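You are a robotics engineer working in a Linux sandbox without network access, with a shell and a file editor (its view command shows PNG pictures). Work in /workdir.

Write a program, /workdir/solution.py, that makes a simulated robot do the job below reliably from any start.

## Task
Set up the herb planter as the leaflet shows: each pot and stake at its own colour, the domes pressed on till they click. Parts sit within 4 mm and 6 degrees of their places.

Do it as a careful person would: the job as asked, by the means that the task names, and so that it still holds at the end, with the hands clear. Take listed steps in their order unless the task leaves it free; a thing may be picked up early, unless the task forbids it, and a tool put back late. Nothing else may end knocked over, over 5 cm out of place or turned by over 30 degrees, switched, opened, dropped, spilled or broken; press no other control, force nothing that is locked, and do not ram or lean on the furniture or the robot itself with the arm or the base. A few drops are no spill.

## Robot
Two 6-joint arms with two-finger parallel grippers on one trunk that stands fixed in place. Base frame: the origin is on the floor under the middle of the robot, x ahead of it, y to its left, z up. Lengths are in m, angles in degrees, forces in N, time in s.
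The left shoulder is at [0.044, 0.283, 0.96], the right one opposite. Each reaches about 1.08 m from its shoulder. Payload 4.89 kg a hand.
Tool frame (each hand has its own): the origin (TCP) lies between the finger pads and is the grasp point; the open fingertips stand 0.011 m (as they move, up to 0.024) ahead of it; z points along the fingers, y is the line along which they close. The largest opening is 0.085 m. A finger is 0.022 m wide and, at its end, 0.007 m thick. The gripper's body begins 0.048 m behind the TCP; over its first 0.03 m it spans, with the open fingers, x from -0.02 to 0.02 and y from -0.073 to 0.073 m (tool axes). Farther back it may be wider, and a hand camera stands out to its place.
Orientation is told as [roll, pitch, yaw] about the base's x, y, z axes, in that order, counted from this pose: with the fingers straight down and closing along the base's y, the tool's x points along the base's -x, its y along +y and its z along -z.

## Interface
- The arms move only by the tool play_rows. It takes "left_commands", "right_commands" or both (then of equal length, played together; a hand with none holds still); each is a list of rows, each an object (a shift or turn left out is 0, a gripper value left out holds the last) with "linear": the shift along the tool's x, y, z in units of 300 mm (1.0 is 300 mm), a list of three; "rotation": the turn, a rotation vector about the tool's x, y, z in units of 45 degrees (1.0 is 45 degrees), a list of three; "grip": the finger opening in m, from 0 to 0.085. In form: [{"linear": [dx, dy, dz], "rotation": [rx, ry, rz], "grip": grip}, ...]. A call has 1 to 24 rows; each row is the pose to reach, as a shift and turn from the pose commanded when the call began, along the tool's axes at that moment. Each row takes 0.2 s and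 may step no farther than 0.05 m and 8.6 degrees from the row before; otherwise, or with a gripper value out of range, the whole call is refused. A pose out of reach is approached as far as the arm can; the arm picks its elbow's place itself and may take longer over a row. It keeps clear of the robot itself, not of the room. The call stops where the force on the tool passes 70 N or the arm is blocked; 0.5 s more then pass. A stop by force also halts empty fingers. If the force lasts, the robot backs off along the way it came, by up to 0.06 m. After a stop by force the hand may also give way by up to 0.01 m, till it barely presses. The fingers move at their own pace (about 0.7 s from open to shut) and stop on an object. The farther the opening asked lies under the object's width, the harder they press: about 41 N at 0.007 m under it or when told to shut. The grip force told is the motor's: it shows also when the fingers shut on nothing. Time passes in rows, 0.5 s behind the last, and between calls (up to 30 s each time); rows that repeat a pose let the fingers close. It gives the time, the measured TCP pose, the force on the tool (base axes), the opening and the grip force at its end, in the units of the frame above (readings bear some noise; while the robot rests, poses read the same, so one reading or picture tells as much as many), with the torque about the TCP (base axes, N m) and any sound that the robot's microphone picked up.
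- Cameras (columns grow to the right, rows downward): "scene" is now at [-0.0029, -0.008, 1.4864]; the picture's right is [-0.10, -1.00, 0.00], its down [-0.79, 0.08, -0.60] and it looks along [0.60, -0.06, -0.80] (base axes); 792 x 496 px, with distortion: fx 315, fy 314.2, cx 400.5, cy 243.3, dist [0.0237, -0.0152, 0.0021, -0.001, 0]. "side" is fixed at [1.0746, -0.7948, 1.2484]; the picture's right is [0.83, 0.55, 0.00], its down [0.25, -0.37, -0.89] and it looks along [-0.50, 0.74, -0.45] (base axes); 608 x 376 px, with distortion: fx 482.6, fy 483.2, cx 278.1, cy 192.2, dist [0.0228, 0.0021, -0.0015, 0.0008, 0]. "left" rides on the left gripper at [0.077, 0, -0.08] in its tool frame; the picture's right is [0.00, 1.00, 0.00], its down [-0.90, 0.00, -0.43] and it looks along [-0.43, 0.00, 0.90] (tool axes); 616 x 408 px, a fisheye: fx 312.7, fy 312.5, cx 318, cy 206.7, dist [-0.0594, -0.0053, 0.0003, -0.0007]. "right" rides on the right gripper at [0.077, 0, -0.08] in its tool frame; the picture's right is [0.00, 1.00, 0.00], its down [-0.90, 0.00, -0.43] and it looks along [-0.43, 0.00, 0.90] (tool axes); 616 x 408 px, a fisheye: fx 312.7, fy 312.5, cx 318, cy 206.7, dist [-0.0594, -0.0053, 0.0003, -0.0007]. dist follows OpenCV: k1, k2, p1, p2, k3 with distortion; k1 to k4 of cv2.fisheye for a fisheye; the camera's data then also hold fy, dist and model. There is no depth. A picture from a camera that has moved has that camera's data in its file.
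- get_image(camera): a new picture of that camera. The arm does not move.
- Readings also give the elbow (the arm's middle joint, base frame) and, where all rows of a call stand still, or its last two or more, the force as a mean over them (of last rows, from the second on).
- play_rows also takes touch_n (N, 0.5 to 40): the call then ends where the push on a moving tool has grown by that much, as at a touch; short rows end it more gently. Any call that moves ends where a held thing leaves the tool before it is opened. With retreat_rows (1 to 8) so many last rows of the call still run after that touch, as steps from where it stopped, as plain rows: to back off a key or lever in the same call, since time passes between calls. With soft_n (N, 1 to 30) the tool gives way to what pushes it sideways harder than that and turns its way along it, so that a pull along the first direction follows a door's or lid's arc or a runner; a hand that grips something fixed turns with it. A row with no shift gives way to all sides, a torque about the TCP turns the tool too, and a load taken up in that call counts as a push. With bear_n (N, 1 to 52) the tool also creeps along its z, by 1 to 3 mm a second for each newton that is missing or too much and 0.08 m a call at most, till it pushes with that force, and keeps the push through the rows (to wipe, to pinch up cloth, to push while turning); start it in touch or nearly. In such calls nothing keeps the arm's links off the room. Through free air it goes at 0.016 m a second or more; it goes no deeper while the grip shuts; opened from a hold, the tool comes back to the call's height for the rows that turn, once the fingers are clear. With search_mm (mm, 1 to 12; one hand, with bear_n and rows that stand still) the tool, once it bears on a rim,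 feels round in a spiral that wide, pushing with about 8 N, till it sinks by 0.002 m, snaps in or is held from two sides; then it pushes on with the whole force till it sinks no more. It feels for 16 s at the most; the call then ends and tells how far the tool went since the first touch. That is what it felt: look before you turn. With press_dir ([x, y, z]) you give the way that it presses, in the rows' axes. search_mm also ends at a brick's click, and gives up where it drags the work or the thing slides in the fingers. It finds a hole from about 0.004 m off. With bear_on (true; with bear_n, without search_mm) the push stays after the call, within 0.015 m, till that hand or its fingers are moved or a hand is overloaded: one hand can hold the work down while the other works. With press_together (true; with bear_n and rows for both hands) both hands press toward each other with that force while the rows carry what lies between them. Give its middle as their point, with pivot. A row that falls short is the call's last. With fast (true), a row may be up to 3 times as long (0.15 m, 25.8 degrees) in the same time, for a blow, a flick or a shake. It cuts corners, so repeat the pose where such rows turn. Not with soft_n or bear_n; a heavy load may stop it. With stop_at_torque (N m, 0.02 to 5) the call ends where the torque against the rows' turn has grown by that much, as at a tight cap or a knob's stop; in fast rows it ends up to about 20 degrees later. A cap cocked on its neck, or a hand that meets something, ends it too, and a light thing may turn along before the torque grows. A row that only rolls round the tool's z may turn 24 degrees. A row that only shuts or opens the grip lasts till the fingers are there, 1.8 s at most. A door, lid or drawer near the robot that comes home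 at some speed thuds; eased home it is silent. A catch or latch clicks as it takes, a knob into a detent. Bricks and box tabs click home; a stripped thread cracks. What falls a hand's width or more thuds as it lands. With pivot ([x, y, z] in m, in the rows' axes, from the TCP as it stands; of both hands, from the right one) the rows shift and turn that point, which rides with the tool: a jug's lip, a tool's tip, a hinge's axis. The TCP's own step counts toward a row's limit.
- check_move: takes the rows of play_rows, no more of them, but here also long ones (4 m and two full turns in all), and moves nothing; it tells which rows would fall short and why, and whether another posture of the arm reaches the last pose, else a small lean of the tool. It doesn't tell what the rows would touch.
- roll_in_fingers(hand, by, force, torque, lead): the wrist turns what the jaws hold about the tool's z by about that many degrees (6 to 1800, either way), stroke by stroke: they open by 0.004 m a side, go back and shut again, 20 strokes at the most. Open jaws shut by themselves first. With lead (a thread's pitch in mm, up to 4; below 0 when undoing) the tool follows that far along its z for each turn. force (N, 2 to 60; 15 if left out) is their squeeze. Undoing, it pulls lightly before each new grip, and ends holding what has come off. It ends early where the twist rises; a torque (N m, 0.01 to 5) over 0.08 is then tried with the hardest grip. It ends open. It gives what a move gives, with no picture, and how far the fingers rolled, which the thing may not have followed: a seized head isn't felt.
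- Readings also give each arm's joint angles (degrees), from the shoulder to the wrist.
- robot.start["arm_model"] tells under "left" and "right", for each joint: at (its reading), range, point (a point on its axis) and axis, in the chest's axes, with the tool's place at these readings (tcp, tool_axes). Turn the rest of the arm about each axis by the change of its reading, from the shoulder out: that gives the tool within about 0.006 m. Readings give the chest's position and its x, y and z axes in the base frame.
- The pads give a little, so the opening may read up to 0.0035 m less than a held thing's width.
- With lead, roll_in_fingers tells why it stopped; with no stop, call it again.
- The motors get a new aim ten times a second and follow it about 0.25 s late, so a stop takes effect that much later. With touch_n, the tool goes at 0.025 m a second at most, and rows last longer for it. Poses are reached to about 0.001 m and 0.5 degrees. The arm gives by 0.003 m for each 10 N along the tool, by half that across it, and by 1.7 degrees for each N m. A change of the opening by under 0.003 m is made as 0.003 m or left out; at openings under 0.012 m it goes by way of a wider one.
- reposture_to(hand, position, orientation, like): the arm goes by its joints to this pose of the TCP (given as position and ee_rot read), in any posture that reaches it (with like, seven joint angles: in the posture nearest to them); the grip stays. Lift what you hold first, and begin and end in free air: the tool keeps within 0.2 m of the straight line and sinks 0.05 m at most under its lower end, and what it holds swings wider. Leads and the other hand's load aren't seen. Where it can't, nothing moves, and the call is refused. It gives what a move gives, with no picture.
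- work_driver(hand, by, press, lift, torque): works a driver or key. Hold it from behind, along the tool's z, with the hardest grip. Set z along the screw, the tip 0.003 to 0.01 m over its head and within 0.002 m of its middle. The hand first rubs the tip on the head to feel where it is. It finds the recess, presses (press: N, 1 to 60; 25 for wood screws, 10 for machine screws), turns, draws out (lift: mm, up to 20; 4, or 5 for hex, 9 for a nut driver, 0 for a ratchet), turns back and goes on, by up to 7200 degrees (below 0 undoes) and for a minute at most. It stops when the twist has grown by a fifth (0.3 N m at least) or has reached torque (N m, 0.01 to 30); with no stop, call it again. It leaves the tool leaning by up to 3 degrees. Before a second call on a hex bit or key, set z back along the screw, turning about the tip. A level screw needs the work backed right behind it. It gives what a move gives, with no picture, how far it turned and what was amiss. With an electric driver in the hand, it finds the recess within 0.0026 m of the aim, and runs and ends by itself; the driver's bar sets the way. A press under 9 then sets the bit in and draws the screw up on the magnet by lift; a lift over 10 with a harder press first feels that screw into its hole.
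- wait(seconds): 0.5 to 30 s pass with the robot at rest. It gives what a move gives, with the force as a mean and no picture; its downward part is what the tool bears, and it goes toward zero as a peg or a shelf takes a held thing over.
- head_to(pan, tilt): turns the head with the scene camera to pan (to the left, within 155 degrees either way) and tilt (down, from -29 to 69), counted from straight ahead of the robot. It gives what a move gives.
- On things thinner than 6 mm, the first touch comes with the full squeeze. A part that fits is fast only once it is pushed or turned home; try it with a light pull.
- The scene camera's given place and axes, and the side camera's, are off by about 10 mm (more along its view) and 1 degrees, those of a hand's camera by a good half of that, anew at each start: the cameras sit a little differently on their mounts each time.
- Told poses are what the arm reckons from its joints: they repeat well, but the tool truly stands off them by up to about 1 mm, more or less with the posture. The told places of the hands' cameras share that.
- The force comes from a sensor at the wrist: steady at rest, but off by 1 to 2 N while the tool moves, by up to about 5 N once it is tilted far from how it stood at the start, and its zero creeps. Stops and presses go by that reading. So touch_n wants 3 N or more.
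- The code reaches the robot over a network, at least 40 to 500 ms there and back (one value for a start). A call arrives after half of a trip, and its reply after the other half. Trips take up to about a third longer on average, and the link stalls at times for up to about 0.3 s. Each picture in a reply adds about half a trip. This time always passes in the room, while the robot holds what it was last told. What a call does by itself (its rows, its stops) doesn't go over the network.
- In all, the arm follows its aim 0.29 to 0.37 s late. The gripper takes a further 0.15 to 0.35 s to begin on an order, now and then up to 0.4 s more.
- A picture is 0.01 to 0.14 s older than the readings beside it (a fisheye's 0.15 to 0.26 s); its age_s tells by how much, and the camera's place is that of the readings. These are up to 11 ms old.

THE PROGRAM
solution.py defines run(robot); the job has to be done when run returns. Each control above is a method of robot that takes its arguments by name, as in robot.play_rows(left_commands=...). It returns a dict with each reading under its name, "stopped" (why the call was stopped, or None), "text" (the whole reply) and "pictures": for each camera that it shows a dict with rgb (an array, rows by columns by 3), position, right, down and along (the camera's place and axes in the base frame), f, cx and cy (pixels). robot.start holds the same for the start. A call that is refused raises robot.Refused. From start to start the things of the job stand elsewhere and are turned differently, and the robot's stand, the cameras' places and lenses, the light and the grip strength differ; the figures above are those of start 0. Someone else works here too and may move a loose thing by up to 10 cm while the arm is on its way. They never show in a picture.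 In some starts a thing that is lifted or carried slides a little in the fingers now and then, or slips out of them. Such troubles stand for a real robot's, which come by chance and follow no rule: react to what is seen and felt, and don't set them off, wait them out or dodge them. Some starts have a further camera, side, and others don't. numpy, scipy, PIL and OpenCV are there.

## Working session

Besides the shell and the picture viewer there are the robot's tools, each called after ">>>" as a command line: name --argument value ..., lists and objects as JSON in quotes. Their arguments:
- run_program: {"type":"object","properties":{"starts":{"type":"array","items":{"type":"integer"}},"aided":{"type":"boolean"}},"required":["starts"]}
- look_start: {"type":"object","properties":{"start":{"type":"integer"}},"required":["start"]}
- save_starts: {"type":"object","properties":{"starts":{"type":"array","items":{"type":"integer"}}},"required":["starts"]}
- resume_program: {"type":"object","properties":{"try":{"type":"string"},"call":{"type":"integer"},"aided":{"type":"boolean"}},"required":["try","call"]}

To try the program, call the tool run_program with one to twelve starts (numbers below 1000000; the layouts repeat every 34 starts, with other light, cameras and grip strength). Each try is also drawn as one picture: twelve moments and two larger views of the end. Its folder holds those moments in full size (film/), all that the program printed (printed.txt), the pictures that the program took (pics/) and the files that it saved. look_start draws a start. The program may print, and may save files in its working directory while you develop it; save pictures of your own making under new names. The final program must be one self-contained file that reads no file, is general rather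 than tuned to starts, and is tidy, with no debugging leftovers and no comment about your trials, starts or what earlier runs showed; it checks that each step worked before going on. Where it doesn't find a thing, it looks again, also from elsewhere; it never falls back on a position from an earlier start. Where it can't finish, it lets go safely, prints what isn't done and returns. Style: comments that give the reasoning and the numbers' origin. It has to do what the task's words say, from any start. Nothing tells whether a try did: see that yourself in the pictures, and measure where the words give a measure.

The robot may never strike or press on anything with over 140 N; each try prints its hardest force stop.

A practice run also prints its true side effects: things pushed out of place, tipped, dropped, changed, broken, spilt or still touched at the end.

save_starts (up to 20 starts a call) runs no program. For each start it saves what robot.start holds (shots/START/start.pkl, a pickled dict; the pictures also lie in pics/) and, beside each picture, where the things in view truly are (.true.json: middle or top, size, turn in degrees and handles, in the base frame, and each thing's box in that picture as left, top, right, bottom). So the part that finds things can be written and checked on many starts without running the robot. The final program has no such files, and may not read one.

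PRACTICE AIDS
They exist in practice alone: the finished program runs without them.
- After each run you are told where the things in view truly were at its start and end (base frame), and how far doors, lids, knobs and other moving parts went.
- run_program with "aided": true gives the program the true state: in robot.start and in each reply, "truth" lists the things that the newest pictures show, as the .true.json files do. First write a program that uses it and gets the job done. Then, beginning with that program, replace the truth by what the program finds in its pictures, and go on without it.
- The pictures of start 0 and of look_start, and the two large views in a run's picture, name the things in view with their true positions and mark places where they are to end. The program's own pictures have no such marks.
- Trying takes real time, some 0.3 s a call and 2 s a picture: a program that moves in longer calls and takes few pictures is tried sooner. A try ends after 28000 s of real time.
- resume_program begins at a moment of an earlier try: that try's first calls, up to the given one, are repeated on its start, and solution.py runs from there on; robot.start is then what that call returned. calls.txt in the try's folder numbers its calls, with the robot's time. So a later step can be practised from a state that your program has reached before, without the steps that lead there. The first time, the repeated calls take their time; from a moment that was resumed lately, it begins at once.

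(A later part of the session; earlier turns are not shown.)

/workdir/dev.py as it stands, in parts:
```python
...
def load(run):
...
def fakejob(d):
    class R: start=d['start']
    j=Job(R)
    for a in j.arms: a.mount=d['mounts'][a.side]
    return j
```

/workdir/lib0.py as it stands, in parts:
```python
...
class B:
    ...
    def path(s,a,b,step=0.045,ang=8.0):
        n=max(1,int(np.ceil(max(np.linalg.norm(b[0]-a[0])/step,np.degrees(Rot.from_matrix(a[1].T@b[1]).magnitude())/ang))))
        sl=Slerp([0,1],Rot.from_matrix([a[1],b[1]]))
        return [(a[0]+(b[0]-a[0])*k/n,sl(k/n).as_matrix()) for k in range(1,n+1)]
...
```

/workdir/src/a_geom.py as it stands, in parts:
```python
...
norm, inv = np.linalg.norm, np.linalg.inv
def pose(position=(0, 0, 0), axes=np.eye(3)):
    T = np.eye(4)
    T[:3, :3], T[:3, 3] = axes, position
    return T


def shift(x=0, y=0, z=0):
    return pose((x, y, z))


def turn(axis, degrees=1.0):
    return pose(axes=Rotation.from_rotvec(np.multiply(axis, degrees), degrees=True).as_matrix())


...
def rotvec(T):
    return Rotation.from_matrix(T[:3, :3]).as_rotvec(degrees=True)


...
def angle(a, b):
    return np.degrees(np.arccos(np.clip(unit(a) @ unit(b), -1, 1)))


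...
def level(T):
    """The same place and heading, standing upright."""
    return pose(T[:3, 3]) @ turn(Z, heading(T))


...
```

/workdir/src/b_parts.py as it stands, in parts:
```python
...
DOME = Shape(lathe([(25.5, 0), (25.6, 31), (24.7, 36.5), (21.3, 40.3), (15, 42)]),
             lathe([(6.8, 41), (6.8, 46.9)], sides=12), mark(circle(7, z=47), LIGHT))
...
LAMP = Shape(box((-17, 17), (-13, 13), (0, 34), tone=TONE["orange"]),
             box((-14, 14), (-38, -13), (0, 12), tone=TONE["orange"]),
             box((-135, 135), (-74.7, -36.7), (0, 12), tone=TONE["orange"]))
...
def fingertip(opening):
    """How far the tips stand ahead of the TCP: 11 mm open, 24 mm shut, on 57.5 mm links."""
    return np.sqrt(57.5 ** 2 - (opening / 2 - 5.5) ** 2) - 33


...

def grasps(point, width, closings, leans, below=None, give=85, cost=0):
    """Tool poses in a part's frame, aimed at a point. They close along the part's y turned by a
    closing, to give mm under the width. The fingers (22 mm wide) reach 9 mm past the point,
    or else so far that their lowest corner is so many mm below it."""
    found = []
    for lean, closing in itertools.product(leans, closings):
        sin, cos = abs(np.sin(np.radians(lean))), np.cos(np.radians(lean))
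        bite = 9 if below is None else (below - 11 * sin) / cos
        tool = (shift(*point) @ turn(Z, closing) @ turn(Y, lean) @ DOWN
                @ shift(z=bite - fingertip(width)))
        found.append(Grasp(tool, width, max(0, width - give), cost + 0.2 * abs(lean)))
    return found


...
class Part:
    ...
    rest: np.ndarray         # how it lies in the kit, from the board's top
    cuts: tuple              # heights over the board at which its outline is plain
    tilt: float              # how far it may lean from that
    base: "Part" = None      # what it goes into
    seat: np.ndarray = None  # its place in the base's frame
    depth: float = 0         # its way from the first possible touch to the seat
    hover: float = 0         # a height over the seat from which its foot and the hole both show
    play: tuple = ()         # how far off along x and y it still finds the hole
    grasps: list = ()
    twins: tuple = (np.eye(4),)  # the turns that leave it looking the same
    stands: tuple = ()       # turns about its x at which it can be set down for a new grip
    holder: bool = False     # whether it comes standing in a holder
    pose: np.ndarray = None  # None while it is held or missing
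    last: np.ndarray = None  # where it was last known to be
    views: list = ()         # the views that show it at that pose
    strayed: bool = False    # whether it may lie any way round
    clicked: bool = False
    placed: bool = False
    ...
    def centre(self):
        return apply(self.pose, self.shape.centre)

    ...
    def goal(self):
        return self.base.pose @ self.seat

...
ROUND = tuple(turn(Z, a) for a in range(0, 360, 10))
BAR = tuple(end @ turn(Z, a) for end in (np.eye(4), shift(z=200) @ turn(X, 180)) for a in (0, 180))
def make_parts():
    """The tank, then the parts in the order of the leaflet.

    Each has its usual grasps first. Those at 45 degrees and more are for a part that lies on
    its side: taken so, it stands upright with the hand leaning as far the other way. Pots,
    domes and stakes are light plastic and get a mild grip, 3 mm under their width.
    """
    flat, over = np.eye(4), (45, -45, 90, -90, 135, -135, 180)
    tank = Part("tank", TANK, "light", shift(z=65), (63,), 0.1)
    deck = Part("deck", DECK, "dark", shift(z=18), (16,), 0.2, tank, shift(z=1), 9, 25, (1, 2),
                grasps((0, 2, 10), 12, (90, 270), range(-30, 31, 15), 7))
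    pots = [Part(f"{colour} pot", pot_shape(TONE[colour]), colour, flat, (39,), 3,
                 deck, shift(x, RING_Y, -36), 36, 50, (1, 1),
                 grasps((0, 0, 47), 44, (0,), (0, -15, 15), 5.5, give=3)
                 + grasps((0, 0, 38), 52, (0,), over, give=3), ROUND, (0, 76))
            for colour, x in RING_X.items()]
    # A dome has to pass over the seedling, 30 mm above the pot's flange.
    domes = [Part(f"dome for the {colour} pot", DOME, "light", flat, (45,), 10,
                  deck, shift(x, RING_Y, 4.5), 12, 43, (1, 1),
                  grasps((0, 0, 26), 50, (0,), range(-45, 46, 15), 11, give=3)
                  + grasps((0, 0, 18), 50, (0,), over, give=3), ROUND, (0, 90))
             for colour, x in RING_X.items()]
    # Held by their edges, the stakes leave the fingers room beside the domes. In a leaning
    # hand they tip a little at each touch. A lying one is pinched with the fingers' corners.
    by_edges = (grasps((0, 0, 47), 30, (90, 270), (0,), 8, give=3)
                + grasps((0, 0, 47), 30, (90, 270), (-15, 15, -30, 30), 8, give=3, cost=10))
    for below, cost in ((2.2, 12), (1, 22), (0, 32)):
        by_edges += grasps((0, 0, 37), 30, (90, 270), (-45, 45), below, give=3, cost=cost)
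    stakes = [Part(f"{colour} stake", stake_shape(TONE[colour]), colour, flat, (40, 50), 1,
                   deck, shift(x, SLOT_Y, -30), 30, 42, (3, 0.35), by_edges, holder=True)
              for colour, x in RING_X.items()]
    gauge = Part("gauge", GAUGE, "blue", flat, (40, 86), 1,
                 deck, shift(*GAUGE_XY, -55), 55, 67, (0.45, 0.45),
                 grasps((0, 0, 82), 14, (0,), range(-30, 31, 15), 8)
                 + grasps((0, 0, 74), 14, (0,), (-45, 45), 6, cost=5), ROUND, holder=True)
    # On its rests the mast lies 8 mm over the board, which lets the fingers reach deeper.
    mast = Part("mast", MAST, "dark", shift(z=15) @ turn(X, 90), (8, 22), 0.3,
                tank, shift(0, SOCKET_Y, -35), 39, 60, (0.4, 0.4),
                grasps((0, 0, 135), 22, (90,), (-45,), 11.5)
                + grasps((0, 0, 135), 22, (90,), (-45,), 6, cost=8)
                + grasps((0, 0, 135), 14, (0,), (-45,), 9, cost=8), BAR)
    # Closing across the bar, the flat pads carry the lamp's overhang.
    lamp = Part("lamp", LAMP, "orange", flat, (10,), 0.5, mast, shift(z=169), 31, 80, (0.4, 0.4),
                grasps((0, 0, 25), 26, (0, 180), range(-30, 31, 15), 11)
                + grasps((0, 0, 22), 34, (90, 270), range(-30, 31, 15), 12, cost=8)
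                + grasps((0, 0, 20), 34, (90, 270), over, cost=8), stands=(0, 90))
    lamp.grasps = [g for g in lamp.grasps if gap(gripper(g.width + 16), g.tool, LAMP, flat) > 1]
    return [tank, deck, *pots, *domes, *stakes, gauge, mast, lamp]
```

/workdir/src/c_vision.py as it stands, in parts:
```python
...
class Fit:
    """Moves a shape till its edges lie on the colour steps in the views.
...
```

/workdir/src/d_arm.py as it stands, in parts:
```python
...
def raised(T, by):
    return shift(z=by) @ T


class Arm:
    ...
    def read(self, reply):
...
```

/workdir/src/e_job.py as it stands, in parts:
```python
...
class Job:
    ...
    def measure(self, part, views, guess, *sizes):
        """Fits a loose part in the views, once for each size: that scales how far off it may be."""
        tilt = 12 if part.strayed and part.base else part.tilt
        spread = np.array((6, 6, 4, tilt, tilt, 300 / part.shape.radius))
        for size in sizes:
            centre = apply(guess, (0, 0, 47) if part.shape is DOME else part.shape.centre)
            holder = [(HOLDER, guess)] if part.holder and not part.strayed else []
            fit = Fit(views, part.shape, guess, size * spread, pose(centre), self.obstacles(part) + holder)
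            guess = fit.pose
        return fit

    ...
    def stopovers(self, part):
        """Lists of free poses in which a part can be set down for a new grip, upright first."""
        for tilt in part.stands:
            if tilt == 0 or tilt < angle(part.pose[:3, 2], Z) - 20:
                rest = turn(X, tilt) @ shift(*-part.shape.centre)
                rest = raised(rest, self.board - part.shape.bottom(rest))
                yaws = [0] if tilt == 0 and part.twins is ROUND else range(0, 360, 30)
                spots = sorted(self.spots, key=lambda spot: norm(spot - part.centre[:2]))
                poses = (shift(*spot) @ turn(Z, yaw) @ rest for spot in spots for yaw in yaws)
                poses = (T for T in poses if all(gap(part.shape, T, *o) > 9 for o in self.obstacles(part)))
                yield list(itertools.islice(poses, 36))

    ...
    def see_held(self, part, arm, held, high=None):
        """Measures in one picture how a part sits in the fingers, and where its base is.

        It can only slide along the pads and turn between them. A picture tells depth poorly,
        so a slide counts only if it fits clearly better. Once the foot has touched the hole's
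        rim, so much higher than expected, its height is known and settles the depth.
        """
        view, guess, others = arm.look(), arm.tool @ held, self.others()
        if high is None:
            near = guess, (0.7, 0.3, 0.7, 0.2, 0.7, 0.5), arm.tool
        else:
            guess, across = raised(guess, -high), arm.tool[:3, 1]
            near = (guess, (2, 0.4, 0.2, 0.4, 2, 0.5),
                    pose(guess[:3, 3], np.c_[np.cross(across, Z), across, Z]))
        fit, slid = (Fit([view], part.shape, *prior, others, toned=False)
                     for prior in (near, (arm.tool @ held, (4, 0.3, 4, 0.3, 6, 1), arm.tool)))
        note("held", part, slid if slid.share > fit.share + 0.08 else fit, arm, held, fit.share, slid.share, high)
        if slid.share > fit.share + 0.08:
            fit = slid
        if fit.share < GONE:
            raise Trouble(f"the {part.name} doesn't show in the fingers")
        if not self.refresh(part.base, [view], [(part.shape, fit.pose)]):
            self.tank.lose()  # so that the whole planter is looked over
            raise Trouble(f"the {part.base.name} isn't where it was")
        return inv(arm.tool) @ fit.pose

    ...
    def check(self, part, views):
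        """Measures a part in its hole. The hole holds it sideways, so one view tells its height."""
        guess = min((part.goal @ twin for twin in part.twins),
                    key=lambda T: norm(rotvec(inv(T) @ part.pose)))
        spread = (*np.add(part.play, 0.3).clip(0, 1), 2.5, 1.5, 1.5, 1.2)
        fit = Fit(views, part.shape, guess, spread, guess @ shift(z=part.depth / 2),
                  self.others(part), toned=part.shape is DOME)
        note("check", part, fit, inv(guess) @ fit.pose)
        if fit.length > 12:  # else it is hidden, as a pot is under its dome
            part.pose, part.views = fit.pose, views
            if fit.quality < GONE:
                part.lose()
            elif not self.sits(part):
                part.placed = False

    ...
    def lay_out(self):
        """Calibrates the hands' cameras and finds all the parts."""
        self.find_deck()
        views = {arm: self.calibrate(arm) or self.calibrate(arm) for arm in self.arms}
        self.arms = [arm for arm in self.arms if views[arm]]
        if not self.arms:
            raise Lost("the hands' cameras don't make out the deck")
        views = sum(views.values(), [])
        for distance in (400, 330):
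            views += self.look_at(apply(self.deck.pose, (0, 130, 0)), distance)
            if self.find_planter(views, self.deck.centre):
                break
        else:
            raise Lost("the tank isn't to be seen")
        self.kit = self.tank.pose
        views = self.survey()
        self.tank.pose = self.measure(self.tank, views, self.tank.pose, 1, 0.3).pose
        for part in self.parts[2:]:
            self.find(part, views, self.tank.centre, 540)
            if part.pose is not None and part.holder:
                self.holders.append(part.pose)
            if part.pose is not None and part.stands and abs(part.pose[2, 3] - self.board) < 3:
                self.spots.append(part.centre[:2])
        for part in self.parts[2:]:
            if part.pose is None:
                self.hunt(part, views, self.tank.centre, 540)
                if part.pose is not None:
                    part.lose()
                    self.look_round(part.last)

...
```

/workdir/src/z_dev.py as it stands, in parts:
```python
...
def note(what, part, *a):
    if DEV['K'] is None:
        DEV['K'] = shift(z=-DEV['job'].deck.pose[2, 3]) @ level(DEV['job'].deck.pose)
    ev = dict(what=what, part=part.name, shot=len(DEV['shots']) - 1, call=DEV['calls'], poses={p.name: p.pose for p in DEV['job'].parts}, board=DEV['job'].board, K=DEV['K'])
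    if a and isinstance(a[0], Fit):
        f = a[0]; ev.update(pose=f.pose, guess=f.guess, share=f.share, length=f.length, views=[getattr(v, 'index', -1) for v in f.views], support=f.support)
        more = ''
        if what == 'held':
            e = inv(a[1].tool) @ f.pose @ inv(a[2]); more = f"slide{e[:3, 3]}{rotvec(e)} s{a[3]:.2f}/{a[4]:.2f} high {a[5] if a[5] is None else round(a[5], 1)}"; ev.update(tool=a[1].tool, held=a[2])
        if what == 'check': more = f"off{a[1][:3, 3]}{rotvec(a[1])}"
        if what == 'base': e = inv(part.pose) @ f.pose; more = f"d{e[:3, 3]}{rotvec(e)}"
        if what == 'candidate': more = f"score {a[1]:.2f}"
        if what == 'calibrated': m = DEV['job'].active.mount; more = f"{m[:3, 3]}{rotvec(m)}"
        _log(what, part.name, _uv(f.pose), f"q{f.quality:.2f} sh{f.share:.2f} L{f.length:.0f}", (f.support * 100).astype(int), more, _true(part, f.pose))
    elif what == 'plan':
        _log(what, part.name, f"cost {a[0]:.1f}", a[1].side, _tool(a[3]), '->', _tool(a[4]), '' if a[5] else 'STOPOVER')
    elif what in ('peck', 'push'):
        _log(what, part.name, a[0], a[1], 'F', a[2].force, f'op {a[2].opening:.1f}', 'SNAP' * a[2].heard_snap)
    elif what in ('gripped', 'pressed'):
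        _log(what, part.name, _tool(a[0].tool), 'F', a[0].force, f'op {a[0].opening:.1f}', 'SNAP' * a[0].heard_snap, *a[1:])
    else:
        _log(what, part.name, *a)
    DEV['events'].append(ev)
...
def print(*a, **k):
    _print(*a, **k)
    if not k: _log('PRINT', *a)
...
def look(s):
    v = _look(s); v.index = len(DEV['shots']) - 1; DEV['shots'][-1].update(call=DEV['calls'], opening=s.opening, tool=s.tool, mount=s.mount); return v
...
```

```bash
cd /workdir && for s in 0 5 6 9 11 12 13 14 15 16 28 29; do echo "== $s"; grep -E "calibrated|found tank" runs/023_start$s/log.txt | head -3 | sed -E 's/^\[[^]]*\] //; s/\[[0-9 ]{20,}\]//' | cut -c1-170; grep -E "check mast|peck lamp|held lamp|check lamp|peck mast|peck deck" runs/023_start$s/log.txt | head -7| sed -E 's/^\[[^]]*\] //' | cut -c1-170; done
```

```text
== 0
calibrated deck [  0.0   0.0 768.1] t0.0 y-0.0 q0.71 sh0.73 L3120  [ 2.2 -2.5  3.3][-0.3  0.3 -0.7] ERR[ 0.6  1.2 -0.9] t0 y-0
calibrated deck [ -1.0  -0.5 768.6] t0.0 y-0.2 q0.73 sh0.74 L2995  [  1.7   6.0 -13.0][-1.2  0.5 -0.3] ERR[-0.3  0.7 -0.4] t0 y-0
found tank [  0.4 133.8 813.3] t0.2 y-0.1 q0.53 sh0.42 L511 [33 48 59]  
peck deck [0.0 0.0] [-0.1 -0.0 -1.0] F [-0.6 -0.1  0.5] op 12.0 
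peck mast [0.0 0.0] [ 0.1  0.1 -1.2] F [0.7 0.5 1.5] op 22.1 
check mast [ -0.2 195.3 780.6] t0.2 y-0.2 q0.75 sh0.71 L58 [74] off[-0.1 -0.0 -1.1][-0.4 -0.0 -0.0] ERR[ 0.3 -0.5 -0.4] t0 y180
held lamp [   0.2  197.1 1029.3] t0.2 y0.2 q0.60 sh0.57 L57 [60] slide[-0.4  0.0  0.0][-0.0 -0.2 -0.4] s0.57/0.56 high None ERR[ 0.2  0.6 -0.6] t2 y-0
peck lamp [0.0 0.0] [0.1 0.6 2.0] F [0.5 0.0 0.7] op 26.0 
check lamp [  0.2 193.8 950.3] t2.7 y0.2 q0.71 sh0.68 L88 [70] off[ 0.7 -0.3  0.9][ 2.1 -0.3  0.7] ERR[ 0.8  1.4 -1.2] t3 y-0
check mast [  0.1 195.9 781.7] t0.8 y-0.2 q0.63 sh0.58 L40 [67 59 68  0] off[0.1 0.6 0.0][ 0.5  0.2 -0.1] ERR[0.2 0.7 0.7] t1 y180
== 5
calibrated deck [  0.0   0.0 768.5] t0.0 y0.0 q0.73 sh0.74 L3113  [-3.2  4.1 -3.3][-0.0  0.1  0.2] ERR[ 0.9 -0.1 -0.5] t0 y-0
calibrated deck [ -1.8  -0.1 768.2] t0.0 y0.1 q0.66 sh0.68 L3146  [  1.0  -8.0 -10.3][ 1.0 -0.5 -0.0] ERR[-0.9 -0.2 -0.8] t0 y-0
found tank [ -0.0 133.2 813.9] t0.2 y-0.1 q0.62 sh0.47 L397 [52 39 63]  
peck deck [0.0 0.0] [ 0.1 -0.1 -1.4] F [-0.7 -0.4  1.3] op 12.0 
peck mast [0.0 0.0] [ 0.2 -0.0 -1.7] F [-1.2  4.6  2.4] op 22.1 
check mast [ -0.5 195.8 780.1] t0.4 y0.3 q0.77 sh0.73 L58 [76] off[ 0.5 -0.1 -1.4][-0.6  0.0  0.2] ERR[-1.1  0.5 -0.9] t0 y180
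held lamp [   1.9  196.9 1029.8] t0.2 y0.7 q0.70 sh0.66 L58 [69] slide[-1.0 -0.2 -0.0][-0.0 -0.4 -0.3] s0.66/0.67 high None ERR[-0.2  0.6 -0.2] t1 y1
peck lamp [0.0 0.0] [-0.9 -0.2  2.2] F [0.0 0.0 0.9] op 26.0 
check lamp [  0.9 193.7 950.7] t2.5 y-0.2 q0.75 sh0.72 L81 [74] off[0.5 0.4 1.6][ 1.5 -0.2 -0.5] ERR[ 0.4  1.5 -0.7] t3 y-0
check mast [ -0.6 196.2 781.4] t1.2 y0.4 q0.61 sh0.57 L36 [61 61 78  0] off[ 0.3  0.3 -0.1][0.5 1.0 0.2] ERR[0.4 0.4 0.4] t1 y180
== 6
calibrated deck [  0.0   0.0 768.2] t0.0 y-0.0 q0.71 sh0.73 L3099  [-4.6 -3.0  3.2][-0.2  0.7  0.0] ERR[-0.4 -0.3 -0.8] t0 y-0
calibrated deck [  0.1   0.1 768.6] t0.0 y-0.3 q0.71 sh0.73 L3088  [3.5 0.6 0.3][-0.3  0.4 -0.1] ERR[-0.4 -0.2 -0.4] t0 y-0
found tank [  0.2 134.1 812.3] t0.1 y-0.1 q0.61 sh0.47 L423 [47 32 64]  
peck deck [0.0 0.0] [ 0.1  0.0 -1.0] F [ 0.0 -0.4 -0.6] op 12.1 
peck mast [0.0 0.0] [ 0.3  1.0 -0.8] F [0.6 1.5 0.4] op 21.8 
check mast [  1.8 196.0 783.1] t0.5 y-0.2 q0.77 sh0.74 L58 [77] off[ 0.4 -0.1  1.6][-0.5  0.1  0.2] ERR[-0.7  0.7  2.1] t0 y180
held lamp [   3.6  196.9 1025.5] t0.5 y-0.0 q0.66 sh0.63 L60 [65] slide[-0.8  0.1  6.5][ 0.2 -0.1 -0.5] s0.28/0.63 high None ERR[ 1.9  0.4 -2.3] t0 y-0
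peck lamp [0.0 0.0] [ 0.4 -0.3 26.9] F [ 0.7 -0.4  1.2] op 26.1 
held lamp [   0.8  195.1 1013.6] t0.4 y0.4 q0.73 sh0.70 L60 [73] slide[ 1.0  0.0 -0.3][-0.2 -0.5 -0.3] s0.27/0.70 high -4.1 ERR[ 1.4  0.6 -1.5] t0 y-0
peck lamp [-0.1  0.1] [ 0.9  0.1 26.9] F [ 0.6 -0.3  1.0] op 26.1 
== 9
calibrated deck [  0.0   0.0 767.8] t0.0 y0.0 q0.73 sh0.73 L3071  [ 4.0  7.1 -0.4][-0.1  0.1  0.2] ERR[ 1.3  0.1 -1.2] t0 y-0
calibrated deck [ -2.4   0.9 768.0] t0.0 y0.1 q0.75 sh0.75 L3072  [-1.6  2.5  8.1][-0.1 -0.1 -0.4] ERR[-1.1  1.0 -1.0] t0 y-0
found tank [ -0.3 133.6 813.6] t0.1 y0.1 q0.46 sh0.37 L500 [50 22 65]  
peck deck [0.0 0.0] [-0.2 -0.4 -1.2] F [0.1 0.1 0.1] op 12.0 
== 11
calibrated deck [  0.0  -0.0 768.0] t0.0 y0.0 q0.72 sh0.72 L3096  [-0.2 -0.8  0.1][ 0.1 -0.1 -0.1] ERR[-1.2  0.7 -1.0] t0 y-0
calibrated deck [  1.4  -0.7 768.5] t0.0 y-0.3 q0.72 sh0.73 L3092  [ 0.0 -1.2 -8.8][-0.5 -0.3  0.0] ERR[ 0.1  0.0 -0.5] t0 y-0
found tank [ -0.2 134.1 811.7] t0.1 y-0.2 q0.57 sh0.46 L391 [44 32 61]  
peck deck [0.0 0.0] [-0.2 -0.0 -0.5] F [-1.3  0.3 -0.4] op 11.9 
peck mast [0.0 0.0] [0.4 0.6 0.2] F [-2.2 -0.7 -1.3] op 22.1 
check mast [  2.8 195.4 780.0] t0.5 y-0.2 q0.80 sh0.76 L58 [80] off[ 0.3 -0.0 -0.7][-0.3  0.1  0.1] ERR[-0.1  1.0 -1.0] t0 y180
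held lamp [   0.9  196.4 1027.9] t1.2 y-0.2 q0.66 sh0.64 L115 [65] slide[0.8 0.1 0.2][-0.0 -1.6 -0.0] s0.64/0.35 high None ERR[-0.8  1.1 -1.7] t1 y-0
peck lamp [0.0 0.0] [0.0 0.3 1.2] F [0.7 0.2 0.6] op 34.0 
check lamp [  1.1 193.9 944.8] t0.5 y0.1 q0.67 sh0.65 L138 [66] off[-0.7 -2.2 -3.9][0.6 0.5 0.2] ERR[-1.0  2.4 -5.4] t3 y-0
held lamp [   3.8  196.5 1029.1] t0.6 y0.4 q0.72 sh0.68 L61 [71] slide[-1.6  0.4 -0.4][-0.2 -0.2 -0.4] s0.58/0.68 high None ERR[ 0.9  1.6 -1.9] t1 y-0
== 12
calibrated deck [  0.0   0.0 767.6] t0.0 y0.0 q0.67 sh0.71 L3124  [ -0.6  -7.3 -12.1][ 0.2 -0.1  0.2] ERR[ 0.6 -0.4 -1.4] t0 y0
calibrated deck [ -0.7  -0.1 768.6] t0.0 y0.3 q0.72 sh0.74 L3118  [ 1.9 -3.6  2.1][ 0.4  0.5 -0.2] ERR[-0.1 -0.5 -0.4] t0 y0
found tank [  0.6 132.9 815.0] t0.2 y0.1 q0.55 sh0.37 L399 [33 37 54]  
peck deck [0.0 0.0] [-0.0  0.2 -1.2] F [-0.1  0.5  1.7] op 12.0 
peck mast [0.0 0.0] [-0.2  0.5 -0.9] F [ 3.1  0.7 -0.8] op 22.0 
check mast [ -1.6 195.4 780.1] t0.3 y0.3 q0.69 sh0.66 L58 [68] off[-0.1 -0.0 -1.8][-0.5 -0.0  0.0] ERR[-0.0 -1.0 -0.9] t0 y180
held lamp [   2.5  197.3 1021.9] t1.0 y0.2 q0.72 sh0.69 L67 [71] slide[-1.6  0.3  7.5][-0.0  0.6  0.2] s0.17/0.69 high None ERR[ 2.1  0.1 -2.7] t1 y0
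peck lamp [0.0 0.0] [ 0.2 -0.3 29.7] F [-0.2  0.3  0.0] op 26.0 
held lamp [  -3.2  196.9 1013.8] t0.9 y0.7 q0.69 sh0.66 L66 [69] slide[ 1.5 -0.2 -1.6][-0.3 -0.7 -0.4] s0.66/0.68 high -1.3 ERR[ 1.3  0.3 -1.1] t0 y0
peck lamp [0.0 0.0] [-0.2  0.3  1.2] F [ 0.5 -0.2  0.3] op 26.0 
== 13
calibrated deck [  0.0   0.0 768.2] t0.0 y0.0 q0.70 sh0.72 L3091  [ 0.4  0.2 -3.6][-0.1  0.5 -0.0] ERR[-0.7  0.2 -0.8] t0 y-0
calibrated deck [  0.3  -0.3 768.7] t0.0 y0.2 q0.74 sh0.74 L3046  [-3.1 -2.9  5.6][-0.2 -0.1 -0.5] ERR[-0.4 -0.1 -0.3] t0 y-0
found tank [ -1.7 133.5 813.9] t0.2 y-0.1 q0.55 sh0.45 L435 [51 36 59]  
peck deck [0.0 0.0] [ 0.5  0.1 -0.3] F [ 0.1 -0.2 -0.4] op 12.0 
peck mast [0.0 0.0] [0.5 0.1 0.4] F [-0.8 -0.5  1.4] op 21.9 
check mast [  1.0 196.7 780.4] t0.4 y0.1 q0.77 sh0.73 L58 [76] off[ 0.1 -0.0 -0.1][-0.3  0.2  0.1] ERR[ 0.0  1.6 -0.6] t0 y-180
held lamp [   0.9  194.9 1028.1] t0.8 y0.2 q0.71 sh0.67 L61 [70] slide[ 0.0 -0.1  0.8][ 0.0 -0.8 -0.1] s0.67/0.70 high None ERR[-0.3  0.2 -1.1] t0 y-0
peck lamp [0.0 0.0] [0.2 0.4 1.1] F [-0.3 -0.4  0.7] op 26.1 
check lamp [  1.3 193.4 949.9] t2.1 y-0.0 q0.74 sh0.71 L81 [73] off[ 0.1 -0.1  0.7][ 0.9  0.2 -0.0] ERR[-0.7  1.2 -1.2] t3 y-0
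check mast [  0.3 196.7 784.0] t1.5 y0.2 q0.66 sh0.62 L54 [66 60 70  0] off[-0.2  0.2 -0.1][1.6 0.3 0.1] ERR[-0.5 -0.6  3.0] t1 y-180
== 14
calibrated deck [ -0.0   0.0 768.3] t0.0 y0.0 q0.72 sh0.73 L3100  [1.9 4.1 3.0][0.1 0.8 0.3] ERR[ 0.2 -0.5 -0.7] t0 y-0
calibrated deck [  0.6   0.0 769.2] t0.0 y-0.2 q0.72 sh0.74 L3104  [-2.9 -1.2  0.2][-0.1  0.6 -0.2] ERR[ 0.8 -0.5  0.2] t0 y-0
found tank [  0.8 134.0 813.7] t0.2 y-0.2 q0.58 sh0.50 L379 [45 51 59]  
peck deck [0.0 0.0] [-0.0 -0.4 -0.8] F [ 1.2 -0.3  1.4] op 12.1 
peck mast [0.0 0.0] [-0.2  0.5 37.7] F [-0.8  1.4  0.2] op 22.0 
peck mast [ 0.0 -0.3] [0.3 0.5 0.9] F [-0.6  1.9  2.6] op 22.0 
check mast [  1.6 195.7 781.7] t0.7 y-0.2 q0.73 sh0.70 L58 [73] off[-0.1 -0.2 -0.5][-0.8 -0.0 -0.1] ERR[ 1.2 -0.2  0.7] t0 y180
held lamp [  -1.4  196.1 1030.2] t1.2 y-0.6 q0.60 sh0.58 L122 [59] slide[ 0.0 -0.3 -0.2][-0.0  0.7  0.1] s0.58/0.58 high None ERR[ 0.6 -0.4  1.7] t2 y-1
peck lamp [0.0 0.0] [0.3 0.2 2.2] F [0.7 0.3 0.6] op 34.1 
check lamp [  0.4 194.1 947.7] t1.9 y-0.0 q0.41 sh0.41 L130 [41] off[ 0.4 -2.0 -2.9][1.9 0.6 0.1] ERR[ 0.1  1.0 -3.4] t3 y-0
== 15
calibrated deck [  0.0  -0.0 767.8] t0.0 y0.0 q0.70 sh0.72 L3114  [ 2.4  3.3 -0.0][-0.2  0.1 -0.4] ERR[ 0.4 -0.2 -1.2] t0 y-0
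calibrated deck [ -0.3  -0.4 768.6] t0.0 y-0.0 q0.69 sh0.71 L3085  [ 7.5  0.6 -3.2][-0.0  0.5 -0.4] ERR[ 0.2 -0.6 -0.4] t0 y-0
found tank [  1.5 133.1 814.6] t0.2 y-0.0 q0.58 sh0.50 L333 [56 50 56]  
peck deck [0.0 0.0] [-0.0 -0.2 -1.1] F [-0.4  0.5  1.6] op 12.0 
peck mast [0.0 0.0] [ 0.2  0.9 -0.8] F [ 2.3  0.1 -0.2] op 22.1 
check mast [ -0.1 195.4 780.6] t0.7 y-0.1 q0.75 sh0.71 L58 [74] off[-0.2 -0.2 -1.1][-0.8  0.2 -0.0] ERR[-0.4  0.6 -0.4] t0 y180
held lamp [   0.2  196.1 1029.9] t0.4 y0.3 q0.60 sh0.57 L57 [59] slide[-0.0 -0.1  0.0][-0.0 -0.3 -0.2] s0.57/0.58 high None ERR[-0.3  0.4 -0.9] t2 y-0
peck lamp [0.0 0.0] [0.1 0.6 1.4] F [0.9 0.4 1.1] op 26.0 
check lamp [  0.0 193.5 950.2] t2.8 y0.1 q0.74 sh0.71 L85 [73] off[ 0.6 -0.5  0.8][ 2.1 -0.1  0.4] ERR[ 0.1  0.4 -1.3] t3 y-0
check mast [  0.3 195.9 781.6] t0.8 y-0.0 q0.62 sh0.58 L38 [61 62 71  0] off[ 0.1  0.3 -0.0][0.7 0.2 0.0] ERR[-0.0 -0.1  0.6] t1 y180
== 16
calibrated deck [ -0.0   0.0 768.1] t0.0 y0.0 q0.73 sh0.74 L3089  [-10.4   3.0  -0.7][-0.1  0.2  0.6] ERR[ 0.5 -1.0 -0.9] t0 y0
calibrated deck [  0.0   0.7 768.7] t0.0 y0.2 q0.71 sh0.72 L3098  [-5.4 -5.5 -8.9][-0.8  0.4  0.1] ERR[ 0.5 -0.3 -0.3] t0 y0
found tank [ -0.1 134.2 812.3] t0.0 y0.0 q0.51 sh0.39 L400 [49 56 12]  
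peck deck [0.0 0.0] [ 0.2 -0.1 -0.8] F [ 0.0 -0.6  0.6] op 11.9 
peck mast [0.0 0.0] [ 0.1 -0.6 -0.1] F [-2.6  0.2 -0.4] op 22.0 
check mast [ -0.3 196.6 781.6] t0.6 y0.3 q0.73 sh0.69 L58 [73] off[ 0.2 -0.2 -0.2][-0.8 -0.1  0.0] ERR[-0.2  0.7  0.6] t0 y180
held lamp [  -1.6  196.1 1029.2] t0.8 y0.4 q0.68 sh0.65 L58 [68] slide[ 0.4 -0.5  0.9][ 0.2 -0.5 -0.2] s0.65/0.71 high None ERR[ 0.1 -0.4 -0.7] t1 y0
peck lamp [0.0 0.0] [0.2 0.0 0.6] F [ 0.5 -1.3  0.0] op 25.9 
check lamp [ -0.6 193.1 949.5] t2.3 y-0.0 q0.73 sh0.71 L87 [73] off[ 0.1 -0.3 -1.0][ 1.1 -0.1 -0.3] ERR[ 0.3 -0.7 -1.8] t3 y0
check mast [ -0.6 196.8 781.8] t1.3 y0.3 q0.65 sh0.60 L34 [66 61 65  0] off[-0.1  0.1 -0.1][ 1.1  0.2 -0.0] ERR[ 0.6 -0.2  0.8] t1 y180
== 28
calibrated deck [ -0.0   0.0 767.9] t0.0 y-0.0 q0.67 sh0.70 L3118  [ 0.4 -0.8 11.3][-0.0 -0.4 -0.5] ERR[-1.2 -0.1 -1.1] t0 y-0
calibrated deck [  0.8   0.3 768.9] t0.0 y0.0 q0.71 sh0.72 L3003  [ 0.7  0.8 12.7][-0.2  0.1 -0.7] ERR[-0.3  0.2 -0.1] t0 y-0
found tank [  0.7 131.7 818.1] t0.1 y-0.1 q0.36 sh0.37 L466 [29 36 42]  
peck deck [0.0 0.0] [ 0.4  0.5 -0.5] F [ 0.4  0.1 -1.3] op 12.0 
peck mast [0.0 0.0] [-0.8 -1.1 39.4] F [-2.8  2.5  0.0] op 22.1 
peck mast [0.0 0.0] [ 0.1  0.6 -1.0] F [-3.4  2.9 -0.5] op 22.1 
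check mast [  1.8 195.5 779.9] t0.8 y0.1 q0.76 sh0.72 L58 [75] off[ 0.2 -0.1 -0.5][-0.5 -0.0  0.1] ERR[-0.6  0.7 -1.1] t0 y-180
held lamp [   5.2  195.9 1028.3] t1.5 y1.3 q0.68 sh0.64 L57 [67] slide[-1.8 -0.1  1.3][ 0.1 -1.4 -1.2] s0.56/0.64 high None ERR[ 1.2  1.1 -2.4] t1 y-0
peck lamp [0.0 0.0] [ 0.3 -0.1 30.2] F [0.7 1.0 0.4] op 26.0 
held lamp [   0.6  195.6 1014.1] t0.7 y0.4 q0.66 sh0.63 L57 [66] slide[ 1.2  0.1 -1.0][-0.5 -0.5 -0.2] s0.63/0.62 high -0.8 ERR[ 0.5  0.5 -1.1] t1 y-1
== 29
calibrated deck [  0.0  -0.0 769.0] t0.0 y-0.0 q0.70 sh0.72 L3145  [-1.8 -6.1 -3.7][-0.7  0.6  0.3] ERR[0.8 0.1 0.0] t0 y-0
calibrated deck [ -0.6  -0.4 768.9] t0.0 y-0.4 q0.70 sh0.72 L3099  [-0.7 -1.7  3.3][-0.3  0.4 -0.2] ERR[ 0.2 -0.3 -0.1] t0 y-0
found tank [  0.3 134.3 812.7] t0.0 y-0.3 q0.58 sh0.43 L428 [44 31 61]  
peck deck [0.0 0.0] [-0.0 -0.3 -0.8] F [-0.2 -0.1  0.1] op 11.9 
peck mast [0.0 0.0] [-0.0 -0.1 -0.1] F [ 1.3 -0.2  1.5] op 22.1 
check mast [  0.9 195.4 781.1] t0.7 y-0.5 q0.74 sh0.70 L58 [73] off[-0.1 -0.2 -0.7][-0.7  0.1 -0.0] ERR[-0.6  0.8  0.1] t0 y180
held lamp [   0.5  195.5 1030.4] t0.5 y-0.2 q0.57 sh0.56 L127 [57] slide[0.2 0.1 0.0][ 0.3 -0.3 -0.3] s0.56/0.56 high None ERR[-0.3 -0.7  0.4] t1 y-0
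peck lamp [0.0 0.0] [0.7 0.6 2.4] F [-1.1  0.2  0.8] op 34.0 
check lamp [  1.3 192.0 951.4] t0.4 y0.0 q0.60 sh0.58 L135 [59] off[ 0.4 -3.7  1.4][-0.3 -0.2  0.5] ERR[0.7 0.1 1.6] t3 y-0
check mast [  1.4 196.2 785.1] t0.9 y-0.5 q0.55 sh0.52 L42 [44 64 74  0] off[-0.1 -0.1 -0.1][ 1.0  0.1 -0.4] ERR[0.7 0.9 4.1] t1 y180
```

```bash
cd /workdir && python - <<'E'
def rep(p,*pairs):
    s=open(p).read()
    for a,b in pairs:
        assert s.count(a)==1,(s.count(a),a)
        s=s.replace(a,b)
    open(p,'w').write(s)
rep('src/e_job.py',
('''        spread = np.array((6, 6, 4, tilt, tilt, 300 / part.shape.radius))
''','''        # The tank stands on the board, whose height is known better than its white rim shows it.
        spread = np.array((6, 6, 4 * (part is not self.tank), tilt, tilt, 300 / part.shape.radius))
'''),
('''        """Lists of free poses in which a part can be set down for a new grip, upright first."""
        for tilt in part.stands:
            if tilt == 0 or tilt < angle(part.pose[:3, 2], Z) - 20:
''','''        """Lists of free poses in which a part can be set down for a new grip, upright first.
        One that lies too close to something to be set upright is first laid down elsewhere."""
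        for tilt in part.stands:
            if tilt < angle(part.pose[:3, 2], Z) + 20:
'''),
('''                poses = (shift(*spot) @ turn(Z, yaw) @ rest for spot in spots for yaw in yaws)
''','''                poses = (shift(*spot) @ turn(Z, yaw) @ rest for spot in spots for yaw in yaws
                         if norm(spot - part.centre[:2]) > 40)
'''),
('''        It can only slide along the pads and turn between them. A picture tells depth poorly,
        so a slide counts only if it fits clearly better. Once the foot has touched the hole's
        rim, so much higher than expected, its height is known and settles the depth.
        """
        view, guess, others = arm.look(), arm.tool @ held, self.others()
        if high is None:
            near = guess, (0.7, 0.3, 0.7, 0.2, 0.7, 0.5), arm.tool
        else:
            guess, across = raised(guess, -high), arm.tool[:3, 1]
            near = (guess, (2, 0.4, 0.2, 0.4, 2, 0.5),
                    pose(guess[:3, 3], np.c_[np.cross(across, Z), across, Z]))
        fit, slid = (Fit([view], part.shape, *prior, others, toned=False)
                     for prior in (near, (arm.tool @ held, (4, 0.3, 4, 0.3, 6, 1), arm.tool)))
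        note("held", part, slid if slid.share > fit.share + 0.08 else fit, arm, held, fit.share, slid.share, high)
        if slid.share > fit.share + 0.08:
            fit = slid
''','''        It can only slide along the pads and turn between them. A picture tells depth poorly,
        so a slide counts only if it fits clearly better. Once the foot has touched the hole's
        rim, so much higher than expected, its height settles where it is on the line of sight.
        """
        view, guess = arm.look(), arm.tool @ held
        fit, slid = (Fit([view], part.shape, guess, spread, arm.tool, self.others(), toned=False)
                     for spread in ((0.7, 0.3, 0.7, 0.2, 0.7, 0.5), (4, 0.3, 4, 0.3, 6, 1)))
        shares = fit.share, slid.share
        if slid.share > fit.share + 0.08:
            fit = slid
        if high is not None:
            sight, error = (fit.pose - view.camera)[:3, 3], (fit.pose - guess)[2, 3] + high
            if abs(error) < 5:  # else it has touched something other than the rim
                fit.pose = shift(*(-error * sight / sight[2])) @ fit.pose
        note("held", part, fit, arm, held, *shares, high)
'''),
('''        """Measures a part in its hole. The hole holds it sideways, so one view tells its height."""
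''','''        """Measures a part in its hole. A picture tells depth poorly, so the part counts as off
        its seat only if that fits clearly better."""
'''),
('''        spread = (*np.add(part.play, 0.3).clip(0, 1), 2.5, 1.5, 1.5, 1.2)
        fit = Fit(views, part.shape, guess, spread, guess @ shift(z=part.depth / 2),
                  self.others(part), toned=part.shape is DOME)
        note("check", part, fit, inv(guess) @ fit.pose)
''','''        play = np.add(part.play, 0.3).clip(0, 1)
        fit, off = (Fit(views, part.shape, guess, spread, guess @ shift(z=part.depth / 2),
                        self.others(part), toned=part.shape is DOME)
                    for spread in ((*play, 0.3, part.wobble, part.wobble, 1), (*play, 4, 2.5, 2.5, 2)))
        shares = fit.share, off.share
        if off.share > fit.share + 0.1:
            fit = off
        note("check", part, fit, inv(guess) @ fit.pose, *shares)
'''))
rep('src/z_dev.py',
('''more = f"off{a[1][:3, 3]}{rotvec(a[1])}"''','''more = f"off{a[1][:3, 3]}{rotvec(a[1])} s{a[2]:.2f}/{a[3]:.2f}"'''),
("ev.update(tool=a[1].tool, held=a[2])","ev.update(tool=a[1].tool, held=a[2], high=a[5])"))
rep('src/b_parts.py',
('''def grasps(point, width, closings, leans, below=None, give=85, cost=0):
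    """Tool poses in a part's frame, aimed at a point. They close along the part's y turned by a
    closing, to give mm under the width. The fingers (22 mm wide) reach 9 mm past the point,
    or else so far that their lowest corner is so many mm below it."""
''','''def grasps(point, width, closings, leans, below=None, bite=9, give=85, cost=0):
    """Tool poses in a part's frame, aimed at a point. They close along the part's y turned by a
    closing, to give mm under the width. The fingers (22 mm wide) reach bite mm past the point,
    or else so far that their lowest corner is so many mm below it."""
'''),
('''        bite = 9 if below is None else (below - 11 * sin) / cos
''','''        past = bite if below is None else (below - 11 * sin) / cos
'''),
("shift(z=bite - fingertip(width))","shift(z=past - fingertip(width))"),
('''    grasps: list = ()
''','''    wobble: float = 0        # how far it may lean in its seat
    grasps: list = ()
'''),
('shift(z=65), (63,), 0.1)','shift(z=65), (63,), 0)'),
('9, 25, (1, 2),','9, 25, (1, 2), 0.1,'),
('36, 50, (1, 1),','36, 50, (1, 1), 0.5,'),
('12, 43, (1, 1),','12, 43, (1, 1), 1,'),
('''give=3, cost=cost)
''','''give=3, cost=cost)
    by_edges += grasps((0, 0, 43), 30, (90, 270), (-90, 90), bite=1.5, give=3)
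'''),
('''30, 42, (3, 0.35), by_edges, holder=True)''','''30, 42, (3, 0.35), 1.5,
                   by_edges, stands=(90,), holder=True)'''),
('55, 67, (0.45, 0.45),','55, 67, (0.45, 0.45), 1,'),
('''(-45, 45), 6, cost=5), ROUND, holder=True)''','''(-45, 45), 6, cost=5)
                 + grasps((0, 0, 40), 14, (0,), (90,), bite=6), ROUND, (90,), holder=True)'''),
('39, 60, (0.4, 0.4),','39, 60, (0.4, 0.4), 1,'),
('''(-45,), 9, cost=8), BAR)''','''(-45,), 9, cost=8)
                + grasps((0, 0, 100), 22, (90,), (90,), bite=6), BAR, (90,))'''),
('''    lamp = Part("lamp", LAMP, "orange", flat, (10,), 0.5, mast, shift(z=169), 31, 80, (0.4, 0.4),
''','''    lamp = Part("lamp", LAMP, "orange", flat, (10,), 0.5, mast, shift(z=169), 31, 80, (0.4, 0.4), 2,
'''))
rep('src/e_job.py',
("if part.pose is not None and part.stands and abs(part.pose[2, 3] - self.board) < 3:","if part.pose is not None and 0 in part.stands and abs(part.pose[2, 3] - self.board) < 3:"))
E
cat t7.py; cat > t24.py <<'E'
# replay the check events with the tank at its known height
from dev import *
import sys,collections
res=collections.defaultdict(list)
for run in sorted(glob.glob(f'runs/{sys.argv[1]}_start*'))[int(sys.argv[2])::2]:
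    d=load(os.path.basename(run)); j=fakejob(d); P={p.name:p for p in j.parts}
    kit=None
    for ev in d['events']:
        if ev['what']!='check': continue
        for n,T in ev['poses'].items(): P[n].pose=None if T is None else T.copy()
        j.board=ev['board']; views=d['v'][ev['views']]
        if not views: continue
        dz=j.board+65-j.tank.pose[2,3]; j.tank.pose[2,3]+=dz; j.kit=kit=j.tank.pose if kit is None else kit
        part=P[ev['part']]
        for p in j.parts[1:]:
            if p.pose is not None and p.base.pose is not None and min(norm((p.goal@t-p.pose)[:3,3]) for t in p.twins)<10 and (p is not part or len(views)>1):
                g=min((p.goal@t for t in p.twins),key=lambda T:norm(rotvec(inv(T)@p.pose)))
                if p is j.deck: p.pose=level(p.pose)
                p.pose[2,3]=g[2,3]
        out=[]
        keep=part.pose.copy(); seat=part.seat.copy()
        for up in (0,6):
            got=[]
            def note(what,p,fit,e,a,b): got.append((a,b,fit.length,e[2,3],fit.quality))
            Job.check.__globals__['note']=note
            part.pose=keep.copy(); part.seat=shift(z=-up)@seat; part.placed=True
            j.check(part,views); out.append((*got[0],part.placed))
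        part.seat=seat
        kind=('dome' if 'dome' in part.name else part.name.split()[-1])+('N' if len(views)>1 else '1')
        if out[0][2]>12: res[kind].append(out)
        if not out[0][-1]: print('FALSE ALARM',run,ev['call'],part.name,np.array(out[0]))
for k,v in sorted(res.items()):
    v=np.array(v,float); g=v[:,0,1]-v[:,0,0]; h=v[:,1,1]-v[:,1,0]
    print(f"{k:7s} n{len(v):3d} home min {v[:,0,0].min():.2f} gain med/max {np.median(g):.2f} {g.max():.2f} | 6 mm high: gain min/med {h.min():.2f} {np.median(h):.2f} caught {1-v[:,1,-1].mean():.2f}")
E
(python t24.py 023 0 > /tmp/a.txt 2>&1 &) ; python t24.py 023 1; sleep 15; cat /tmp/a.txt
```

```text
from dev import *
import dev
from truth import truth
class R: pass
NAMES = {'green': 'basil', 'yellow': 'dill', 'purple': 'thyme', 'red': 'cress'}
def setup(s):
    r=R(); r.start=pickle.load(open(f'shots/{s}/start.pkl','rb')); J=Job(r); T=truth(s); J.board=751
    dk=[x for x in T if x['name']=='pot deck'][0]; K=pose(np.multiply(dk['centre'],1e3)*[1,1,0])@turn(Z,dk['yaw'])
    domes=[x for x in T if 'dome' in x['name']]
    for p in J.parts:
        n=p.name.split()
        if n[0]=='tank': p.pose=K@shift(0,132,816); continue
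        key = {'deck': 'pot deck', 'gauge': 'water gauge', 'mast': 'lamp mast', 'lamp': 'grow lamp','dome':'x'}.get(n[0]) or NAMES[n[0]] + (' seedling pot' if n[1] == 'pot' else ' stake')
        x=domes.pop() if key=='x' else [x for x in T if x['name']==key][0]
        c=np.array({'pot': (0, 0, 35), 'deck': (0, 0, 4)}.get(n[-1] if n[0] != 'dome' else '', p.shape.centre),float)
        p.pose=pose(np.multiply(x['centre'],1e3))@turn(Z,x['yaw'])@(turn(X,90) if n[0]=='mast' else np.eye(4))@shift(*-c)
    return J,K
if __name__=='__main__':
  import sys
  for s in map(int,sys.argv[1:]):
    J,K=setup(s); out=[]; t=time.time()
    def note(w,p,cost,arm,g,a,b,final): out.append(f"{p.name[:6]}:{arm.side[0]}{cost:.0f}/{angle(a[:3,2],-Z):.0f}")
    Job.plan.__globals__['note']=note; Arm.can=lambda *a:True; Job.park=lambda *a:None
    J.holders=[p.pose for p in J.parts if p.holder]; J.kit=J.tank.pose
    for p in J.parts[1:]:
        try: J.active=J.plan(p).arm
        except Trouble as e: out.append(str(e).upper())
        p.pose=p.goal
    print(s,f'{time.time()-t:.0f}s',' '.join(out))
deck1   n 20 home min 0.76 gain med/max -0.01 0.01 | 6 mm high: gain min/med 0.32 0.35 caught 1.00
deckN   n 12 home min 0.49 gain med/max 0.00 0.06 | 6 mm high: gain min/med 0.22 0.31 caught 1.00
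dome1   n 20 home min 0.52 gain med/max 0.04 0.09 | 6 mm high: gain min/med 0.02 0.28 caught 0.95
domeN   n 40 home min 0.39 gain med/max 0.00 0.13 | 6 mm high: gain min/med -0.07 0.21 caught 0.95
gauge1  n  5 home min 0.53 gain med/max -0.00 0.03 | 6 mm high: gain min/med 0.01 0.01 caught 0.00
gaugeN  n 10 home min 0.38 gain med/max 0.04 0.21 | 6 mm high: gain min/med 0.03 0.18 caught 0.30
lamp1   n  6 home min 0.61 gain med/max 0.01 0.05 | 6 mm high: gain min/med -0.00 0.14 caught 0.67
lampN   n  7 home min 0.49 gain med/max 0.00 0.01 | 6 mm high: gain min/med 0.10 0.13 caught 1.00
mast1   n  5 home min 0.69 gain med/max 0.01 0.03 | 6 mm high: gain min/med 0.01 0.05 caught 0.00
mastN   n 11 home min 0.42 gain med/max -0.00 0.09 | 6 mm high: gain min/med -0.05 -0.00 caught 0.00
pot1    n 35 home min 0.58 gain med/max 0.00 0.12 | 6 mm high: gain min/med -0.02 0.36 caught 0.89
potN    n 17 home min 0.35 gain med/max 0.03 0.26 | 6 mm high: gain min/med 0.00 0.16 caught 0.71
stake1  n 20 home min 0.53 gain med/max 0.00 0.02 | 6 mm high: gain min/med -0.02 0.04 caught 0.00
stakeN  n 42 home min 0.26 gain med/max 0.00 0.20 | 6 mm high: gain min/med -0.11 0.09 caught 0.21
FALSE ALARM runs/023_start14 405 lamp [  0.25   0.53 131.1   -1.88   0.54   0.  ]
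deck1   n  6 home min 0.74 gain med/max 0.00 0.01 | 6 mm high: gain min/med 0.48 0.56 caught 1.00
deckN   n  6 home min 0.52 gain med/max 0.02 0.04 | 6 mm high: gain min/med 0.07 0.25 caught 0.67
dome1   n 24 home min 0.50 gain med/max 0.06 0.11 | 6 mm high: gain min/med 0.01 0.26 caught 0.96
domeN   n 24 home min 0.50 gain med/max 0.01 0.05 | 6 mm high: gain min/med 0.07 0.17 caught 0.75
gauge1  n  5 home min 0.59 gain med/max 0.00 0.01 | 6 mm high: gain min/med -0.00 0.00 caught 0.00
gaugeN  n  6 home min 0.50 gain med/max 0.02 0.05 | 6 mm high: gain min/med 0.02 0.14 caught 0.00
lamp1   n  6 home min 0.25 gain med/max 0.02 0.28 | 6 mm high: gain min/med 0.00 0.15 caught 0.83
lampN   n  6 home min 0.57 gain med/max 0.00 0.01 | 6 mm high: gain min/med 0.11 0.17 caught 1.00
mast1   n  6 home min 0.64 gain med/max 0.02 0.03 | 6 mm high: gain min/med 0.05 0.06 caught 0.00
mastN   n  6 home min 0.50 gain med/max 0.00 0.04 | 6 mm high: gain min/med -0.00 0.00 caught 0.00
pot1    n 24 home min 0.63 gain med/max -0.00 0.02 | 6 mm high: gain min/med -0.00 0.37 caught 0.96
potN    n  3 home min 0.00 gain med/max 0.42 0.62 | 6 mm high: gain min/med 0.00 0.00 caught 0.00
stake1  n 24 home min 0.55 gain med/max 0.00 0.01 | 6 mm high: gain min/med -0.05 0.05 caught 0.04
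stakeN  n 24 home min 0.50 gain med/max 0.01 0.11 | 6 mm high: gain min/med -0.02 0.07 caught 0.08
```

```bash
cd /workdir && grep -h " push " runs/02*/log.txt runs/019*/log.txt | sed -E 's/^\[[^]]*\] //' | cut -c1-75 | awk '{k=$2" "$3; a[k]=a[k] " | " $0} END{for(k in a) print length(a[k]), k}' | head -20; python - <<'E'
import re,glob,collections
r=collections.defaultdict(list)
for f in glob.glob('/workdir/runs/023*/log.txt')+glob.glob('/workdir/runs/019*/log.txt'):
    last=None
    for l in open(f):
        m=re.match(r'\[.*?\] (peck|push) (.*?) \[.*?\] \[(.*?)\]',l)
        if m: last=(m[2],float(m[3].split()[2]),m[1])
        if ' check ' in l and last:
            k='dome' if 'dome' in last[0] else last[0].split()[-1]
            r[k].append((last[1],last[2])); last=None
for k,v in r.items():
    z=sorted(x[0] for x in v); print(k,len(v),'pushed',sum(x[1]=='push' for x in v),'min',z[:2],'max',z[-4:])
E
```

```text
634 lamp [0.0
141 red stake
133 gauge [0.0
271 red pot
6474 dome for
426 green pot
292 purple pot
1497 yellow pot
deck 24 pushed 0 min [-1.9, -1.6] max [-0.5, -0.4, -0.3, -0.2]
pot 95 pushed 18 min [-0.1, -0.1] max [2.2, 2.6, 3.5, 3.5]
dome 116 pushed 42 min [-0.9, -0.3] max [4.5, 4.7, 4.7, 5.0]
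stake 80 pushed 1 min [-1.4, -1.3] max [0.5, 0.6, 0.8, 2.3]
gauge 20 pushed 1 min [-1.7, -1.5] max [0.5, 0.5, 0.6, 1.7]
mast 20 pushed 0 min [-1.7, -1.5] max [0.4, 0.9, 1.0, 1.1]
lamp 18 pushed 5 min [-2.6, -2.0] max [1.8, 2.2, 2.4, 2.4]
```

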